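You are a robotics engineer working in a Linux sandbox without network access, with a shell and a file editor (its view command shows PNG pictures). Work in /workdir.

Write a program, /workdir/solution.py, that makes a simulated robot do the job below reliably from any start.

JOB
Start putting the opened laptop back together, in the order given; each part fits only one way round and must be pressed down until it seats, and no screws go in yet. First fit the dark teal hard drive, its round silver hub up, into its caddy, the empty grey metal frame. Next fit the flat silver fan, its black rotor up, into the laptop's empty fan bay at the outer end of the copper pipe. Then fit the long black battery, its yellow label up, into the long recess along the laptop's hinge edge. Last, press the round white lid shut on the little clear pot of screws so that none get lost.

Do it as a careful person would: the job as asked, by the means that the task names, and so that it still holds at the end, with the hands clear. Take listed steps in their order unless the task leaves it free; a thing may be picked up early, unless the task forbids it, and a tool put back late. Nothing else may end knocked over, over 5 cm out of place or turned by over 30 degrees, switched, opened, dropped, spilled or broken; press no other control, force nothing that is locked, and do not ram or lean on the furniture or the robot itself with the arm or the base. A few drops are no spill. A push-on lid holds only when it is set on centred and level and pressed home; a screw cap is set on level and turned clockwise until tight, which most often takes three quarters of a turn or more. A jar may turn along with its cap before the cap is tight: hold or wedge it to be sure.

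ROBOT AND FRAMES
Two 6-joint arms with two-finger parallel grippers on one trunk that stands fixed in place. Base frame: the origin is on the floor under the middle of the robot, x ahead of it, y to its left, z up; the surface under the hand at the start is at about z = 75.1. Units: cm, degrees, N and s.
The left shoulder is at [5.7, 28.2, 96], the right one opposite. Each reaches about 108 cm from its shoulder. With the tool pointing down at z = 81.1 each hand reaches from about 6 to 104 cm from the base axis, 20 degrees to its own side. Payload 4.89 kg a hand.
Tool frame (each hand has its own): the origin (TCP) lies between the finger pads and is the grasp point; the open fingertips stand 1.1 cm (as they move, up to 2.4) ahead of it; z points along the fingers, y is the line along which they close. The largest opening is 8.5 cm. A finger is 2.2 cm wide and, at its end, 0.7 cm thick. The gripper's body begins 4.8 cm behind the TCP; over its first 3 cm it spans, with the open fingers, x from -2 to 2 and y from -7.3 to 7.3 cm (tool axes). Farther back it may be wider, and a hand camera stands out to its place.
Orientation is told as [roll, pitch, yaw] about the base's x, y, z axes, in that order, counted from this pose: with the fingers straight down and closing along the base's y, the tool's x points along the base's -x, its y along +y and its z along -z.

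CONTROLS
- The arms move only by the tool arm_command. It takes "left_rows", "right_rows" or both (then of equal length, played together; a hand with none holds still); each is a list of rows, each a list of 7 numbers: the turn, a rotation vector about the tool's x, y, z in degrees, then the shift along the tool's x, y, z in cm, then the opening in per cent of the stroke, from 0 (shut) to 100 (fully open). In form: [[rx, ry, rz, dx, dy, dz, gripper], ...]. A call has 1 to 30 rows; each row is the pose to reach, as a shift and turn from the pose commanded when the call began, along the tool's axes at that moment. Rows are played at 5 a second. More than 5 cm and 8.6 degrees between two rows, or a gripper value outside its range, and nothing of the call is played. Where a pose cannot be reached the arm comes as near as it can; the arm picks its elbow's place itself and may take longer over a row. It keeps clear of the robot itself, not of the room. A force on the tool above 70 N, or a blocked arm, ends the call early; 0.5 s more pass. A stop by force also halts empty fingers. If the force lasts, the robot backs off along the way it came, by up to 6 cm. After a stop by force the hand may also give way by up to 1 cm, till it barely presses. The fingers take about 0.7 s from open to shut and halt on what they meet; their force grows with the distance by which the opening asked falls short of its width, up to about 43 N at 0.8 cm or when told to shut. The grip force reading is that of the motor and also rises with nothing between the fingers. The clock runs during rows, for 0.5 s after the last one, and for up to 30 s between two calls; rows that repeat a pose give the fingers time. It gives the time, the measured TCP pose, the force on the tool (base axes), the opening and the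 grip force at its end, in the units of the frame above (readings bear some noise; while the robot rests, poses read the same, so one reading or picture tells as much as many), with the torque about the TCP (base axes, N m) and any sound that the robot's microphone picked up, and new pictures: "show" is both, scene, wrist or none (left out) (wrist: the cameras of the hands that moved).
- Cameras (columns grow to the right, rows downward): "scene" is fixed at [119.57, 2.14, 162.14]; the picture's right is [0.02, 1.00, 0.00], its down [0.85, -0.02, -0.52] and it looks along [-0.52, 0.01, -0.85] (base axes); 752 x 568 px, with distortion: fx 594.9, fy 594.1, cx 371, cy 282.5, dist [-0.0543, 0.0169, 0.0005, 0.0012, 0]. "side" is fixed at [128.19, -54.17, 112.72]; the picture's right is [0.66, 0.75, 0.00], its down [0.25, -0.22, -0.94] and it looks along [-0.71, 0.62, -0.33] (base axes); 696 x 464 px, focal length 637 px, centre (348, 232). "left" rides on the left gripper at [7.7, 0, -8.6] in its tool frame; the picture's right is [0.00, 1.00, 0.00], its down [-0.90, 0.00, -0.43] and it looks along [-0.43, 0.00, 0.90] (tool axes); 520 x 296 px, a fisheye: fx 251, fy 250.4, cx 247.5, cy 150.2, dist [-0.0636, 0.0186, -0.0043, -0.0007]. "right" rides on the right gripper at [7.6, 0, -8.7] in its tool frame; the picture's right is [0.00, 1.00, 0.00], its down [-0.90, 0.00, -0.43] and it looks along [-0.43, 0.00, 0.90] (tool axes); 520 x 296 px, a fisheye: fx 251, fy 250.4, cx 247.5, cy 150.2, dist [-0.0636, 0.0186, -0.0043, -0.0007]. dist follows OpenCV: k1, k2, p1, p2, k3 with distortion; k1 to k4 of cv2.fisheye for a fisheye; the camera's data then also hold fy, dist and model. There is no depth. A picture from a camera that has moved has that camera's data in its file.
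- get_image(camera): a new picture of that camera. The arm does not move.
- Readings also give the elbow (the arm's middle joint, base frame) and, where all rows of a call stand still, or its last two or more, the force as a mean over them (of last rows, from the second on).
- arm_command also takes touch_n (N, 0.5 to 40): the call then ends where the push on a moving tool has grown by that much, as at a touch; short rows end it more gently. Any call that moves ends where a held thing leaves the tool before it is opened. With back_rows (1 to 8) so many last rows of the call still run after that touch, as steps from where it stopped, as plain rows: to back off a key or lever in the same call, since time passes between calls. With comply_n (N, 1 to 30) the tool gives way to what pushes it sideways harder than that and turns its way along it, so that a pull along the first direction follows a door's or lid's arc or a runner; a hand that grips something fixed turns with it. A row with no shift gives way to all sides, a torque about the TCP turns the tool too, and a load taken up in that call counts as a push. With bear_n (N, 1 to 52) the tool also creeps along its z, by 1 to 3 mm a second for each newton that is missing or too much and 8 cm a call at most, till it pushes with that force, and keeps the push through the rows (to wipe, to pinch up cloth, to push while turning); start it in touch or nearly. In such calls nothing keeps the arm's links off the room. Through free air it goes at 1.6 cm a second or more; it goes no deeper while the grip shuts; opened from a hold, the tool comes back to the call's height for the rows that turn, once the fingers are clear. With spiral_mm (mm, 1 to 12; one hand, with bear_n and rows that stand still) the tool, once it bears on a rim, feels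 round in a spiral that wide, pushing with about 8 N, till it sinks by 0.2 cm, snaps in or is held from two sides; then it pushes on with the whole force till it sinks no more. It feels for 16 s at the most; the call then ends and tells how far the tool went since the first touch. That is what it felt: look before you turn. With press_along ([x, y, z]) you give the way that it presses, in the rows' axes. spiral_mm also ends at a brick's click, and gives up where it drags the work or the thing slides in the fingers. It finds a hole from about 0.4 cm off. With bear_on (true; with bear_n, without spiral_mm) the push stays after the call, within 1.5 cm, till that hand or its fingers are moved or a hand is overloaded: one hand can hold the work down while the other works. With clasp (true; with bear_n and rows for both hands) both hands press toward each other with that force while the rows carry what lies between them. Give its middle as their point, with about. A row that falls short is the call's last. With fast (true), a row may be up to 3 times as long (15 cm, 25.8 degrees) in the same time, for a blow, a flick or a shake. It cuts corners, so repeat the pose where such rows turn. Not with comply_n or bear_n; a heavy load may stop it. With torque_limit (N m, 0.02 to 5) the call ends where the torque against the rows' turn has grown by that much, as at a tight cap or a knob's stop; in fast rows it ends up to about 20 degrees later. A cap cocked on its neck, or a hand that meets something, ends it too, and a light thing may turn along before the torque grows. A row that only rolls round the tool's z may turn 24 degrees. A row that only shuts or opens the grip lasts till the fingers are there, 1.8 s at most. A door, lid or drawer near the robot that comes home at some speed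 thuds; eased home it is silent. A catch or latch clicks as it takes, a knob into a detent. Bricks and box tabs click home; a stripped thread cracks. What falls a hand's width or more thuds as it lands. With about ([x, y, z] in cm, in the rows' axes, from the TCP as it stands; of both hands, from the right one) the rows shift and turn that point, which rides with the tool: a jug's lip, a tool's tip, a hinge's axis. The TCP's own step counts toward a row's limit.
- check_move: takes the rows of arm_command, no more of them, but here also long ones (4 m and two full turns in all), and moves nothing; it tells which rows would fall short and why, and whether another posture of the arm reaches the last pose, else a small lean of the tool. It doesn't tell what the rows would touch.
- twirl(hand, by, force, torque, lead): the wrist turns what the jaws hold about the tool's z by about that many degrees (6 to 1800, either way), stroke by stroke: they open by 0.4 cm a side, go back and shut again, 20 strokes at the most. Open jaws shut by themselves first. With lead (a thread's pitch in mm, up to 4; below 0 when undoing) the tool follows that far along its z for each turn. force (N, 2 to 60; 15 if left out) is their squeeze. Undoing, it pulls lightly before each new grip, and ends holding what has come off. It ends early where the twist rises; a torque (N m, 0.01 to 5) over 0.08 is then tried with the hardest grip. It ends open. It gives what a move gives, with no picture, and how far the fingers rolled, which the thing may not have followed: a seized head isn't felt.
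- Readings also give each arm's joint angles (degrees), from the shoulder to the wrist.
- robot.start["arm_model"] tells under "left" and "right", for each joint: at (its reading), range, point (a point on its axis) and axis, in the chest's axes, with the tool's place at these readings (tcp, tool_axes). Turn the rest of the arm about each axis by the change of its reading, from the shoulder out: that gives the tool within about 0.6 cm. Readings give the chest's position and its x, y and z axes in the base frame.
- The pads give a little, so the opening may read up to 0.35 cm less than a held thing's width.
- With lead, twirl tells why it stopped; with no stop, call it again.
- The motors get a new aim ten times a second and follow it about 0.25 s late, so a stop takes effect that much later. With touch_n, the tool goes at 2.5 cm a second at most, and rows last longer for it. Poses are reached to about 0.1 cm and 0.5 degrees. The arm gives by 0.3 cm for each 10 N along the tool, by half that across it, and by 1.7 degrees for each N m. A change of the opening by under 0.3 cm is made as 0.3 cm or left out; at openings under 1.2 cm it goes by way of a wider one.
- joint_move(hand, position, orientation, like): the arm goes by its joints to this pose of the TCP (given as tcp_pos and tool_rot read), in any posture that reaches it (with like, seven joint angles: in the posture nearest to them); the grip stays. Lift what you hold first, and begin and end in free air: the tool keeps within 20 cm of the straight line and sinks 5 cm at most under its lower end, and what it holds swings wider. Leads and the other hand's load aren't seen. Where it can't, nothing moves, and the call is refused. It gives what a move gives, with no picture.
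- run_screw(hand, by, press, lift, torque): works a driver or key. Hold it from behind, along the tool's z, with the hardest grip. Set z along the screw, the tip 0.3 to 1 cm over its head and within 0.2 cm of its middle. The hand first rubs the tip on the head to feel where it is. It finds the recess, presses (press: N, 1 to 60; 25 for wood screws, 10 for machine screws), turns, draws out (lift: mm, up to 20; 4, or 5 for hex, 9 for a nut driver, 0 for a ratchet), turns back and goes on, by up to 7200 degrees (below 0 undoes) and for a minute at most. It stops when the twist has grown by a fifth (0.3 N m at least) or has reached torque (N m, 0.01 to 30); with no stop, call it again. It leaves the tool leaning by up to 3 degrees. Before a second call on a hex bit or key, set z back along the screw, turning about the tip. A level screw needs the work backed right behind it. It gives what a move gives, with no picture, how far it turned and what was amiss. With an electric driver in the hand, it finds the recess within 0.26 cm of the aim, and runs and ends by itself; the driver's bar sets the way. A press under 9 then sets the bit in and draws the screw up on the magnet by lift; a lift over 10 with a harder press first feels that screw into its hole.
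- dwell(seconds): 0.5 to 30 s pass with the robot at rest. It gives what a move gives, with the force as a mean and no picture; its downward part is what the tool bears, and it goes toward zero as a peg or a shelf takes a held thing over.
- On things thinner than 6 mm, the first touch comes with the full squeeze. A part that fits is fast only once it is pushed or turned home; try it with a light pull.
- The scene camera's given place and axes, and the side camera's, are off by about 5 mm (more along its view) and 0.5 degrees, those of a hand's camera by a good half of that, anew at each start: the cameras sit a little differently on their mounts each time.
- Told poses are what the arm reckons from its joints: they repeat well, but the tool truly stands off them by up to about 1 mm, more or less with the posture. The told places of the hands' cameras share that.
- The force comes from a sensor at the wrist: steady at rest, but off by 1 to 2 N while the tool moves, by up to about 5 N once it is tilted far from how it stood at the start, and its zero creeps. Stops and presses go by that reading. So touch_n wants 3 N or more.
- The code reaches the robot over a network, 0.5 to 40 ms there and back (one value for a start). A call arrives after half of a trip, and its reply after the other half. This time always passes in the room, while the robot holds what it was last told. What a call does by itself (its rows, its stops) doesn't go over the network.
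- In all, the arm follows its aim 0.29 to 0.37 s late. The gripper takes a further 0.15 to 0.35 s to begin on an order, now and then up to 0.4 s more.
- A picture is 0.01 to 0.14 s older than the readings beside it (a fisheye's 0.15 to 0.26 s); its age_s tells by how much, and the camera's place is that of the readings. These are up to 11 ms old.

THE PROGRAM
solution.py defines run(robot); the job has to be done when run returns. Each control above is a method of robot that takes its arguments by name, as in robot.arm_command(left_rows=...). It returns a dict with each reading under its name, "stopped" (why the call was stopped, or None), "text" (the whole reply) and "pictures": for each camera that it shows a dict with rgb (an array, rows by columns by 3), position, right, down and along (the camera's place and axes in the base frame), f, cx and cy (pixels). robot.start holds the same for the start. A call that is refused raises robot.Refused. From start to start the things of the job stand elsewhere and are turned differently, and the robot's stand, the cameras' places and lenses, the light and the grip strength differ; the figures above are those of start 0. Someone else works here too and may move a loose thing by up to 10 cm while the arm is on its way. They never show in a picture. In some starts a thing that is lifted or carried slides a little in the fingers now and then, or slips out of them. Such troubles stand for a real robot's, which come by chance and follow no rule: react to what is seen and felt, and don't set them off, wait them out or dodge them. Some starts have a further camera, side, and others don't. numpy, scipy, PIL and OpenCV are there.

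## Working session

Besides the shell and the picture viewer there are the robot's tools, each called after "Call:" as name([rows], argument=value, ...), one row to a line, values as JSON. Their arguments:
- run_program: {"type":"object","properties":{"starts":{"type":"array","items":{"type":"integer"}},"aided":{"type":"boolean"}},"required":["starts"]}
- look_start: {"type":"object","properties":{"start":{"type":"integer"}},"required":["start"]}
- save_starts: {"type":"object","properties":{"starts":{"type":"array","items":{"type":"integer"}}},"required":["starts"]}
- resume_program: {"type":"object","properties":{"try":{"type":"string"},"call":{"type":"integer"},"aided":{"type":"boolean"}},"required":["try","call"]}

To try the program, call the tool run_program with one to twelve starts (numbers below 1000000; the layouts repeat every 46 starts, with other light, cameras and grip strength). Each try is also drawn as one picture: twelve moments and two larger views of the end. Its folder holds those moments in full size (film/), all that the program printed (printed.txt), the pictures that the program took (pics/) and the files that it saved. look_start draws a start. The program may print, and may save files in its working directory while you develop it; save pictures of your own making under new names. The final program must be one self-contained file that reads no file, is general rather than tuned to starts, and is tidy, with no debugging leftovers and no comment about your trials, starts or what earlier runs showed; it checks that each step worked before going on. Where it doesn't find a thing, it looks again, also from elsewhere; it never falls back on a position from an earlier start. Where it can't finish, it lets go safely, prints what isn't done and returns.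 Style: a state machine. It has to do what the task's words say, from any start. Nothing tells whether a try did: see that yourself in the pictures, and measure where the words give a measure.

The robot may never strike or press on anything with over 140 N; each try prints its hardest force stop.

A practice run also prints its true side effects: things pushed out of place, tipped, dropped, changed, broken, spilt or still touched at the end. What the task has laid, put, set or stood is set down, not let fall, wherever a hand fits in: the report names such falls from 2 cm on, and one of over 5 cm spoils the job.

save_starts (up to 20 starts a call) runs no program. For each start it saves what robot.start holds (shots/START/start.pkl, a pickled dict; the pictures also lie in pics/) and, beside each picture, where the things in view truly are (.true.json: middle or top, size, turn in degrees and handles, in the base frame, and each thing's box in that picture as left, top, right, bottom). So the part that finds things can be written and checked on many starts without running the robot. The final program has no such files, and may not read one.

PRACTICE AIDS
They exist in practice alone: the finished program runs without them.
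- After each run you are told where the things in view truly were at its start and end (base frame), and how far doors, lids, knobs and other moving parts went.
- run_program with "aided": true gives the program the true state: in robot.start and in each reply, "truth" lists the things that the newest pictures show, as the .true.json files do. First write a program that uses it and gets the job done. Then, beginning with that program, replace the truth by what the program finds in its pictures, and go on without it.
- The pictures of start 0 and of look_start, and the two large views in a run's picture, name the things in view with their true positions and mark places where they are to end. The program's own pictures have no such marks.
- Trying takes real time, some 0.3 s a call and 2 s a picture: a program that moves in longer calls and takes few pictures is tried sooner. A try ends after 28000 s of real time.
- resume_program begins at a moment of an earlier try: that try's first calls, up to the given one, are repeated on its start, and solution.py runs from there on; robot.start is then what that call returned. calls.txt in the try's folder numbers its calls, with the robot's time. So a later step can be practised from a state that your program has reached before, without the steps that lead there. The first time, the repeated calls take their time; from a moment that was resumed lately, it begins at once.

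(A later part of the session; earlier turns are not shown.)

Call:
run_program(starts=[149,142,138,141,139,140,143,144,147,148])

```text
start 149: the program ran to its end; ended at 228 s after 151 calls; force stops 0; side effects: none; picture: runs/051_start149/film.png
truly, at the start (base frame, cm): drive caddy middle [91.0, 3.7, 75.4], turned -103.0 degrees; opened laptop middle [44.6, 13.3, 76.5], turned -89.0 degrees; screw pot middle [55.3, -9.0, 76.1], turned -90.0 degrees; hard drive middle [74.0, 18.0, 75.4], turned 0.0 degrees; solid state drive middle [70.5, -33.0, 75.4], turned -98.0 degrees; screw pot lid middle [52.0, -18.0, 75.4], turned -90.0 degrees; 4 GB memory module middle [50.9, 21.2, 76.6], turned -89.0 degrees; steel parts dish middle [85.0, 33.0, 76.6], turned -90.0 degrees; laptop battery middle [63.6, 11.4, 75.5], turned -90.0 degrees; heat sink screw middle [45.4, 24.3, 76.7], turned -89.0 degrees; toothbrush middle [49.9, -8.3, 75.8], turned 23.0 degrees; heat sink screw middle [45.3, 19.2, 76.7], turned -89.0 degrees; 8 GB memory module middle [77.0, -40.0, 75.2], turned -78.0 degrees; fan rotor middle [86.0, 16.0, 75.4], turned to 0.0 degrees (shut 0.0, open 360.0); copper heat sink middle [42.3, 24.5, 76.6], turned -89.0 degrees; laptop fan middle [86.6, 15.8, 75.4], turned -90.0 degrees
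truly, at the end (base frame, cm): drive caddy middle [89.7, 4.1, 75.4], turned -100.0 degrees; opened laptop middle [44.6, 13.3, 76.5], turned -89.0 degrees; screw pot middle [55.3, -9.0, 76.1], turned -90.0 degrees; copper heat sink middle [42.3, 24.5, 76.6], turned -89.0 degrees; 4 GB memory module middle [50.9, 21.2, 76.6], turned -89.0 degrees; wireless card middle [41.8, 18.1, 76.7], turned -89.0 degrees; solid state drive middle [70.5, -33.0, 75.4], turned -98.0 degrees; screw pot lid middle [52.0, -18.0, 75.4], turned -90.0 degrees; laptop charger cord middle [69.3, -72.2, 77.6]; 8 GB memory module middle [77.0, -40.0, 75.2], turned -78.0 degrees; laptop screen lid middle [44.7, 13.3, 75.3], turned to -0.0 degrees (shut 0.0, open 130.0)
truly, parts that move: fan rotor turns from 0 (shut) to 360 (open) degrees: 0 at the start, 0 to 0 on the way, 0 at the end; laptop screen lid turns from 0 (shut) to 130 (open) degrees: -0 at the start, -0 to -0 on the way, -0 at the end
drop (-1.60 1.25 2.14 | -2.97 t0.0)
drop (0.29 1.05 2.14 | 5.67 t0.0)
hard drive f SLIDE f p DROP g f SLIDE f p DROP g SHORT SHORT f PINCH g f P f P f

start 142: the program ran to its end; ended at 270 s after 156 calls; force stops 0; side effects: none; picture: runs/051_start142/film.png
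truly, at the start (base frame, cm): drive caddy middle [99.8, -17.0, 75.4], turned -75.0 degrees; opened laptop middle [54.6, 13.3, 76.5], turned -89.0 degrees; screw pot middle [65.3, -9.0, 76.1], turned -90.0 degrees; screw pot lid middle [62.0, -18.0, 75.4], turned -90.0 degrees; solid state drive middle [80.5, -33.0, 75.4], turned -98.0 degrees; wireless card middle [51.8, 18.1, 76.7], turned -89.0 degrees; toothbrush middle [59.9, -8.3, 75.8], turned 23.0 degrees; copper heat sink middle [52.3, 24.5, 76.6], turned -89.0 degrees; 4 GB memory module middle [60.9, 21.2, 76.6], turned -89.0 degrees; laptop screen lid middle [54.7, 13.3, 75.3], turned to -0.0 degrees (shut 0.0, open 130.0); 8 GB memory module middle [87.0, -40.0, 75.2], turned -78.0 degrees; laptop battery middle [73.6, 11.4, 75.5], turned -90.0 degrees; laptop charging plug middle [101.5, -28.9, 75.5], turned 0.0 degrees; hard drive middle [84.0, 18.0, 75.4], turned 0.0 degrees
truly, at the end (base frame, cm): drive caddy middle [92.0, -19.3, 75.4], turned -74.0 degrees; opened laptop middle [54.6, 13.3, 76.5], turned -89.0 degrees; screw pot middle [65.3, -9.0, 76.1], turned -90.0 degrees; copper heat sink middle [52.3, 24.5, 76.6], turned -89.0 degrees; wireless card middle [51.8, 18.1, 76.7], turned -89.0 degrees; 4 GB memory module middle [60.9, 21.2, 76.6], turned -89.0 degrees; screw pot lid middle [62.0, -18.0, 75.4], turned -90.0 degrees
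truly, parts that move: laptop screen lid turns from 0 (shut) to 130 (open) degrees: -0 at the start, -0 to -0 on the way, -0 at the end; fan rotor turns from 0 (shut) to 360 (open) degrees: 0 at the start, 0 to 0 on the way, 0 at the end
drop (0.12 -0.80 2.14 | 2.17 t0.0)
hard drive f SLIDE f p ASIDE g f p DROP g f PINCH SHORT g f PINCH g f P f

start 138: the program ran to its end; ended at 118 s after 76 calls; force stops 0; side effects: none; picture: runs/051_start138/film.png
truly, at the start (base frame, cm): drive caddy middle [94.7, 3.3, 75.4], turned -9.0 degrees; opened laptop middle [54.1, 14.6, 76.5], turned 91.0 degrees; screw pot middle [60.3, -9.0, 76.1], turned -90.0 degrees; solid state drive middle [75.5, -33.0, 75.4], turned -98.0 degrees; screw pot lid middle [57.0, -18.0, 75.4], turned -90.0 degrees; hard drive middle [79.0, 18.0, 75.4], turned 0.0 degrees; toothbrush middle [54.9, -8.3, 75.8], turned 23.0 degrees; steel parts dish middle [90.0, 33.0, 76.6], turned -90.0 degrees; 8 GB memory module middle [82.0, -40.0, 75.2], turned -78.0 degrees; laptop battery middle [68.6, 11.4, 75.5], turned -90.0 degrees; copper heat sink middle [56.4, 3.5, 76.6], turned 91.0 degrees; laptop screen lid middle [54.0, 14.6, 75.3], turned to -0.0 degrees (shut 0.0, open 130.0); fan rotor middle [91.0, 16.0, 75.4], turned to 0.0 degrees (shut 0.0, open 360.0); wireless card middle [56.9, 9.9, 76.7], turned 91.0 degrees; laptop fan middle [91.6, 15.8, 75.4], turned -90.0 degrees; laptop charging plug middle [96.5, -28.9, 75.5], turned 0.0 degrees
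truly, at the end (base frame, cm): drive caddy middle [94.9, 3.7, 75.4], turned -9.0 degrees; opened laptop middle [54.1, 14.6, 76.5], turned 91.0 degrees; screw pot middle [60.3, -9.0, 76.1], turned -90.0 degrees; screw pot lid middle [57.0, -18.0, 75.4], turned -90.0 degrees; laptop screen lid middle [54.0, 14.6, 75.3], turned to -0.0 degrees (shut 0.0, open 130.0); solid state drive middle [75.5, -33.0, 75.4], turned -98.0 degrees
truly, parts that move: laptop screen lid turns from 0 (shut) to 130 (open) degrees: -0 at the start, -0 to -0 on the way, -0 at the end; fan rotor turns from 0 (shut) to 360 (open) degrees: 0 at the start, 0 to 0 on the way, 0 at the end
drop (0.55 0.58 2.14 | -0.83 t0.0)
hard drive f p DROP g f PINCH g f P f

start 141: the program ran to its end; ended at 231 s after 147 calls; force stops 0; side effects: none; picture: runs/051_start141/film.png
truly, at the start (base frame, cm): drive caddy middle [90.4, -3.8, 75.4], turned -155.0 degrees; opened laptop middle [54.6, 18.3, 76.5], turned -89.0 degrees; screw pot middle [65.3, -4.0, 76.1], turned -90.0 degrees; screw pot lid middle [62.0, -13.0, 75.4], turned -90.0 degrees; 4 GB memory module middle [60.9, 26.2, 76.6], turned -89.0 degrees; toothbrush middle [59.9, -3.3, 75.8], turned 23.0 degrees; copper heat sink middle [52.3, 29.5, 76.6], turned -89.0 degrees; solid state drive middle [80.5, -28.0, 75.4], turned -98.0 degrees; wireless card middle [51.8, 23.1, 76.7], turned -89.0 degrees; wireless card screw middle [50.3, 23.0, 76.6], turned -89.0 degrees; laptop screen lid middle [54.7, 18.3, 75.3], turned to -0.0 degrees (shut 0.0, open 130.0); laptop battery middle [73.6, 16.4, 75.5], turned -90.0 degrees; 8 GB memory module middle [87.0, -35.0, 75.2], turned -78.0 degrees; hard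 drive middle [84.0, 23.0, 75.4], turned 0.0 degrees; steel parts dish middle [95.0, 38.0, 76.6], turned -90.0 degrees; laptop charging plug middle [101.5, -23.9, 75.5], turned 0.0 degrees
truly, at the end (base frame, cm): drive caddy middle [90.7, -4.2, 75.4], turned -154.0 degrees; opened laptop middle [54.6, 18.3, 76.5], turned -89.0 degrees; screw pot middle [65.3, -4.0, 76.1], turned -90.0 degrees; copper heat sink middle [52.3, 29.5, 76.6], turned -89.0 degrees; wireless card middle [51.8, 23.1, 76.7], turned -89.0 degrees; 4 GB memory module middle [60.9, 26.2, 76.6], turned -89.0 degrees; laptop screen lid middle [54.7, 18.3, 75.3], turned to -0.0 degrees (shut 0.0, open 130.0)
truly, parts that move: laptop screen lid turns from 0 (shut) to 130 (open) degrees: -0 at the start, -0 to -0 on the way, -0 at the end; fan rotor turns from 0 (shut) to 360 (open) degrees: 0 at the start, 0 to 0 on the way, 0 at the end
drop (-1.52 -0.62 2.14 | -4.92 t0.0)
drop (0.04 0.85 2.14 | 0.52 t0.0)
hard drive f p ASIDE g f p DROP g f p DROP g f PINCH g f P f

start 139: the program ran to its end; ended at 1199 s after 833 calls; force stops 0; side effects: caddy was pushed out of place; picture: runs/051_start139/film.png
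truly, at the start (base frame, cm): drive caddy middle [87.8, -0.8, 75.4], turned 87.0 degrees; opened laptop middle [54.6, 8.3, 76.5], turned -89.0 degrees; screw pot middle [65.3, -14.0, 76.1], turned -90.0 degrees; 4 GB memory module middle [60.9, 16.2, 76.6], turned -89.0 degrees; screw pot lid middle [62.0, -23.0, 75.4], turned -90.0 degrees; solid state drive middle [80.5, -38.0, 75.4], turned -98.0 degrees; hard drive middle [84.0, 13.0, 75.4], turned 0.0 degrees; copper heat sink middle [52.3, 19.5, 76.6], turned -89.0 degrees; laptop battery middle [73.6, 6.4, 75.5], turned -90.0 degrees; wireless card middle [51.8, 13.1, 76.7], turned -89.0 degrees; toothbrush middle [59.9, -13.3, 75.8], turned 23.0 degrees; laptop screen lid middle [54.7, 8.3, 75.3], turned to -0.0 degrees (shut 0.0, open 130.0); steel parts dish middle [95.0, 28.0, 76.6], turned -90.0 degrees; 8 GB memory module middle [87.0, -45.0, 75.2], turned -78.0 degrees; fan rotor middle [96.0, 11.0, 75.4], turned to 0.0 degrees (shut 0.0, open 360.0); laptop fan middle [96.6, 10.8, 75.4], turned -90.0 degrees
truly, at the end (base frame, cm): drive caddy middle [95.0, 20.1, 75.4], turned 87.0 degrees; opened laptop middle [54.6, 8.3, 76.5], turned -89.0 degrees; screw pot middle [65.3, -14.0, 76.1], turned -90.0 degrees; copper heat sink middle [52.3, 19.5, 76.6], turned -89.0 degrees; screw pot lid middle [62.0, -23.0, 75.4], turned -90.0 degrees; wireless card middle [51.8, 13.1, 76.7], turned -89.0 degrees; 4 GB memory module middle [60.9, 16.2, 76.6], turned -89.0 degrees
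truly, parts that move: laptop screen lid turns from 0 (shut) to 130 (open) degrees: -0 at the start, -0 to -0 on the way, -0 at the end; fan rotor turns from 0 (shut) to 360 (open) degrees: 0 at the start, 0 to 3.3 on the way, 3.3 at the end
drop (-1.73 0.26 2.14 | 6.86 t0.0)
drop (-1.25 -0.97 2.14 | 3.06 t0.0)
Setback: too many tries to slide the hard drive
Setback: too many tries to slide the hard drive
Setback: the hard drive or its place is out of reach
Not done: fit the hard drive into its caddy
hard drive f p DROP g f p DROP g f SLIDE f SLIDE f SLIDE f SLIDE f SLIDE f SLIDE f SLIDE f PINCH g f PINCH g f PINCH g f p g f p1 g f p2 g f SLIDE f p g f p1 g f p2 g f SLIDE f p g f p1 g f p2 g f SLIDE f p g f p1 g f p2 g f f SLIDE f SLIDE f SLIDE f SLIDE f SLIDE f SLIDE f SLIDE f PINCH g f PINCH g f PINCH g f p g f p1 g f p2 g f SLIDE f p g f p1 g f p2 g f SLIDE f p g f p1 g f p2 g f SLIDE f p shut f p1 g f p2 g f f SLIDE f PINCH

start 140: the program ran to its end; ended at 1856 s after 1299 calls; force stops 0; side effects: caddy was pushed out of place; picture: runs/051_start140/film.png
truly, at the start (base frame, cm): drive caddy middle [81.5, 9.5, 75.4], turned 156.0 degrees; opened laptop middle [49.6, 18.3, 76.5], turned -89.0 degrees; screw pot middle [60.3, -4.0, 76.1], turned -90.0 degrees; solid state drive middle [75.5, -28.0, 75.4], turned -98.0 degrees; screw pot lid middle [57.0, -13.0, 75.4], turned -90.0 degrees; 8 GB memory module middle [82.0, -35.0, 75.2], turned -78.0 degrees; toothbrush middle [54.9, -3.3, 75.8], turned 23.0 degrees; 4 GB memory module middle [55.9, 26.2, 76.6], turned -89.0 degrees; copper heat sink middle [47.3, 29.5, 76.6], turned -89.0 degrees; steel parts dish middle [90.0, 38.0, 76.6], turned -90.0 degrees; hard drive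 middle [79.0, 23.0, 75.4], turned 0.0 degrees; laptop battery middle [68.6, 16.4, 75.5], turned -90.0 degrees; wireless card middle [46.8, 23.1, 76.7], turned -89.0 degrees; laptop charging plug middle [96.5, -23.9, 75.5], turned 0.0 degrees; laptop screen lid middle [49.7, 18.3, 75.3], turned to -0.0 degrees (shut 0.0, open 130.0); fan rotor middle [91.0, 21.0, 75.4], turned to 0.0 degrees (shut 0.0, open 360.0)
truly, at the end (base frame, cm): drive caddy middle [73.6, 13.2, 75.4], turned 132.0 degrees; opened laptop middle [49.6, 18.3, 76.5], turned -89.0 degrees; screw pot middle [60.3, -4.0, 76.1], turned -90.0 degrees; copper heat sink middle [47.3, 29.5, 76.6], turned -89.0 degrees; wireless card middle [46.8, 23.1, 76.7], turned -89.0 degrees; 4 GB memory module middle [55.9, 26.2, 76.6], turned -89.0 degrees; laptop screen lid middle [49.7, 18.3, 75.3], turned to -0.0 degrees (shut 0.0, open 130.0); laptop charger cord middle [74.3, -67.2, 77.6]
truly, parts that move: laptop screen lid turns from 0 (shut) to 130 (open) degrees: -0 at the start, -0 to -0 on the way, -0 at the end; fan rotor turns from 0 (shut) to 360 (open) degrees: 0 at the start, 0 to 0 on the way, 0 at the end
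drop (-1.00 0.71 2.14 | -2.66 t0.0)
Setback: too many tries to slide the hard drive
Setback: too many tries to slide the hard drive
Setback: too many tries to slide the hard drive
Not done: fit the hard drive into its caddy
hard drive f p DROP g f SLIDE f SLIDE f SLIDE f SLIDE f SLIDE f SLIDE f SLIDE f PINCH g f PINCH g f PINCH g f p shut f p1 shut f p2 shut f SLIDE f p shut f p1 shut f p2 shut f SLIDE f p shut f p1 shut f p2 shut f SLIDE f p shut f p1 shut f p2 shut f f SLIDE f SLIDE f SLIDE f SLIDE f SLIDE f SLIDE f SLIDE f PINCH g f PINCH g f PINCH g f p shut f p1 shut f p2 shut f SLIDE f p shut f p1 shut f p2 shut f SLIDE f p shut f p1 g f p2 shut f SLIDE f p shut f p1 shut f p2 shut f f SLIDE f SLIDE f SLIDE f SLIDE f SLIDE f SLIDE f SLIDE f PINCH g f PINCH g f PINCH g f p shut f p1 shut f p2 shut f SLIDE f p shut f p1 shut f p2 shut f SLIDE f p shut f p1 shut f p2 shut f SLIDE f p shut f p1 shut f p2 shut f

start 143: the program ran to its end; ended at 172 s after 102 calls; force stops 0; side effects: none; picture: runs/051_start143/film.png
truly, at the start (base frame, cm): drive caddy middle [80.4, -14.6, 75.4], turned 89.0 degrees; opened laptop middle [54.6, 13.3, 76.5], turned -89.0 degrees; screw pot middle [65.3, -9.0, 76.1], turned -90.0 degrees; screw pot lid middle [62.0, -18.0, 75.4], turned -90.0 degrees; toothbrush middle [59.9, -8.3, 75.8], turned 23.0 degrees; copper heat sink middle [52.3, 24.5, 76.6], turned -89.0 degrees; 4 GB memory module middle [60.9, 21.2, 76.6], turned -89.0 degrees; wireless card middle [51.8, 18.1, 76.7], turned -89.0 degrees; laptop screen lid middle [54.7, 13.3, 75.3], turned to -0.0 degrees (shut 0.0, open 130.0); solid state drive middle [80.5, -33.0, 75.4], turned -98.0 degrees; laptop battery middle [73.6, 11.4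, 75.5], turned -90.0 degrees; hard drive middle [84.0, 18.0, 75.4], turned 0.0 degrees; 8 GB memory module middle [87.0, -40.0, 75.2], turned -78.0 degrees
truly, at the end (base frame, cm): drive caddy middle [79.8, -14.2, 75.4], turned 89.0 degrees; opened laptop middle [54.6, 13.3, 76.5], turned -89.0 degrees; screw pot middle [65.3, -9.0, 76.1], turned -90.0 degrees; copper heat sink middle [52.3, 24.5, 76.6], turned -89.0 degrees; wireless card middle [51.8, 18.1, 76.7], turned -89.0 degrees; 4 GB memory module middle [60.9, 21.2, 76.6], turned -89.0 degrees; screw pot lid middle [62.0, -18.0, 75.4], turned -90.0 degrees
truly, parts that move: laptop screen lid turns from 0 (shut) to 130 (open) degrees: -0 at the start, -0 to -0 on the way, -0 at the end; fan rotor turns from 0 (shut) to 360 (open) degrees: 0 at the start, 0 to 0 on the way, 0 at the end
drop (-0.78 1.08 2.14 | -6.96 t0.0)
hard drive f p DROP g f SLIDE f PINCH g f P f

start 144: the program ran to its end; ended at 201 s after 126 calls; force stops 0; side effects: none; picture: runs/051_start144/film.png
truly, at the start (base frame, cm): drive caddy middle [82.9, -3.6, 75.4], turned -165.0 degrees; opened laptop middle [49.6, 13.3, 76.5], turned -89.0 degrees; screw pot middle [60.3, -9.0, 76.1], turned -90.0 degrees; screw pot lid middle [57.0, -18.0, 75.4], turned -90.0 degrees; toothbrush middle [54.9, -8.3, 75.8], turned 23.0 degrees; 4 GB memory module middle [55.9, 21.2, 76.6], turned -89.0 degrees; solid state drive middle [75.5, -33.0, 75.4], turned -98.0 degrees; steel parts dish middle [90.0, 33.0, 76.6], turned -90.0 degrees; hard drive middle [79.0, 18.0, 75.4], turned 0.0 degrees; copper heat sink middle [47.3, 24.5, 76.6], turned -89.0 degrees; laptop battery middle [68.6, 11.4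, 75.5], turned -90.0 degrees; wireless card middle [46.8, 18.1, 76.7], turned -89.0 degrees; wireless card screw middle [45.3, 18.0, 76.6], turned -89.0 degrees; 8 GB memory module middle [82.0, -40.0, 75.2], turned -78.0 degrees; laptop screen lid middle [49.7, 13.3, 75.3], turned to -0.0 degrees (shut 0.0, open 130.0); fan rotor middle [91.0, 16.0, 75.4], turned to 0.0 degrees (shut 0.0, open 360.0)
truly, at the end (base frame, cm): drive caddy middle [83.0, -4.2, 75.4], turned -164.0 degrees; opened laptop middle [49.6, 13.3, 76.5], turned -89.0 degrees; screw pot middle [60.3, -9.0, 76.1], turned -90.0 degrees; copper heat sink middle [47.3, 24.5, 76.6], turned -89.0 degrees; 4 GB memory module middle [55.9, 21.2, 76.6], turned -89.0 degrees; wireless card middle [46.8, 18.1, 76.7], turned -89.0 degrees; screw pot lid middle [57.0, -18.0, 75.4], turned -90.0 degrees; laptop screen lid middle [49.7, 13.3, 75.3], turned to -0.0 degrees (shut 0.0, open 130.0); solid state drive middle [75.5, -33.0, 75.4], turned -98.0 degrees
truly, parts that move: laptop screen lid turns from 0 (shut) to 130 (open) degrees: -0 at the start, -0 to -0 on the way, -0 at the end; fan rotor turns from 0 (shut) to 360 (open) degrees: 0 at the start, 0 to 0 on the way, 0 at the end
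drop (0.51 0.96 2.14 | -6.05 t0.0)
hard drive f p SLIP f p DROP g f PINCH g f P f P f

start 147: the program ran to its end; ended at 205 s after 131 calls; force stops 0; side effects: none; picture: runs/051_start147/film.png
truly, at the start (base frame, cm): drive caddy middle [79.4, -14.8, 75.4], turned -120.0 degrees; opened laptop middle [44.6, 13.3, 76.5], turned -89.0 degrees; screw pot middle [55.3, -9.0, 76.1], turned -90.0 degrees; screw pot lid middle [52.0, -18.0, 75.4], turned -90.0 degrees; solid state drive middle [70.5, -33.0, 75.4], turned -98.0 degrees; toothbrush middle [49.9, -8.3, 75.8], turned 23.0 degrees; 4 GB memory module middle [50.9, 21.2, 76.6], turned -89.0 degrees; 8 GB memory module middle [77.0, -40.0, 75.2], turned -78.0 degrees; copper heat sink middle [42.3, 24.5, 76.6], turned -89.0 degrees; wireless card middle [41.8, 18.1, 76.7], turned -89.0 degrees; laptop screen lid middle [44.7, 13.3, 75.3], turned to -0.0 degrees (shut 0.0, open 130.0); laptop battery middle [63.6, 11.4, 75.5], turned -90.0 degrees; laptop charging plug middle [91.5, -28.9, 75.5], turned 0.0 degrees; hard drive middle [74.0, 18.0, 75.4], turned 0.0 degrees; steel parts dish middle [85.0, 33.0, 76.6], turned -90.0 degrees
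truly, at the end (base frame, cm): drive caddy middle [78.9, -14.7, 75.4], turned -120.0 degrees; opened laptop middle [44.6, 13.3, 76.5], turned -89.0 degrees; screw pot middle [55.3, -9.0, 76.1], turned -90.0 degrees; copper heat sink middle [42.3, 24.5, 76.6], turned -89.0 degrees; 4 GB memory module middle [50.9, 21.2, 76.6], turned -89.0 degrees; wireless card middle [41.8, 18.1, 76.7], turned -89.0 degrees; solid state drive middle [70.5, -33.0, 75.4], turned -98.0 degrees; screw pot lid middle [52.0, -18.0, 75.4], turned -90.0 degrees; laptop charger cord middle [69.3, -72.2, 77.6]; 8 GB memory module middle [77.0, -40.0, 75.2], turned -78.0 degrees; laptop screen lid middle [44.7, 13.3, 75.3], turned to -0.0 degrees (shut 0.0, open 130.0)
truly, parts that move: laptop screen lid turns from 0 (shut) to 130 (open) degrees: -0 at the start, -0 to -0 on the way, -0 at the end; fan rotor turns from 0 (shut) to 360 (open) degrees: 0 at the start, 0 to 0 on the way, 0 at the end
drop (0.01 -0.40 2.14 | -5.41 t0.0)
drop (0.74 1.25 2.14 | 0.97 t0.0)
hard drive f p DROP g f p DROP g f p c l g f P f

start 148: the program ran to its end; ended at 144 s after 89 calls; force stops 0; side effects: none; picture: runs/051_start148/film.png
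truly, at the start (base frame, cm): drive caddy middle [78.8, -19.5, 75.4], turned 22.0 degrees; opened laptop middle [49.6, 8.4, 76.5], turned -89.0 degrees; screw pot middle [60.3, -14.0, 76.1], turned -90.0 degrees; solid state drive middle [75.5, -38.0, 75.4], turned -98.0 degrees; 8 GB memory module middle [82.0, -45.0, 75.2], turned -78.0 degrees; screw pot lid middle [57.0, -23.0, 75.4], turned -90.0 degrees; 4 GB memory module middle [55.9, 16.3, 76.6], turned -89.0 degrees; laptop battery middle [68.6, 6.4, 75.5], turned -90.0 degrees; hard drive middle [79.0, 13.0, 75.4], turned 0.0 degrees; wireless card middle [46.8, 13.1, 76.7], turned -89.0 degrees; copper heat sink middle [47.3, 19.5, 76.6], turned -89.0 degrees; laptop screen lid middle [49.7, 8.4, 75.3], turned to -0.0 degrees (shut 0.0, open 130.0); toothbrush middle [54.9, -13.3, 75.8], turned 23.0 degrees; laptop charging plug middle [96.5, -33.9, 75.5], turned 0.0 degrees; steel parts dish middle [90.0, 28.0, 76.6], turned -90.0 degrees; fan rotor middle [91.0, 11.0, 75.4], turned to 0.0 degrees (shut 0.0, open 360.0)
truly, at the end (base frame, cm): drive caddy middle [79.2, -19.9, 75.4], turned 23.0 degrees; opened laptop middle [49.6, 8.4, 76.5], turned -89.0 degrees; screw pot middle [60.3, -14.0, 76.1], turned -90.0 degrees; copper heat sink middle [47.3, 19.5, 76.6], turned -89.0 degrees; screw pot lid middle [57.0, -23.0, 75.4], turned -90.0 degrees; solid state drive middle [75.5, -38.0, 75.4], turned -98.0 degrees; 4 GB memory module middle [55.9, 16.3, 76.6], turned -89.0 degrees; wireless card middle [46.8, 13.1, 76.7], turned -89.0 degrees
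truly, parts that move: laptop screen lid turns from 0 (shut) to 130 (open) degrees: -0 at the start, -0 to -0 on the way, -0 at the end; fan rotor turns from 0 (shut) to 360 (open) degrees: 0 at the start, 0 to 0 on the way, 0 at the end
drop (0.37 -0.81 2.14 | 4.95 t0.0)
hard drive f p DROP g f PINCH g f P f
```

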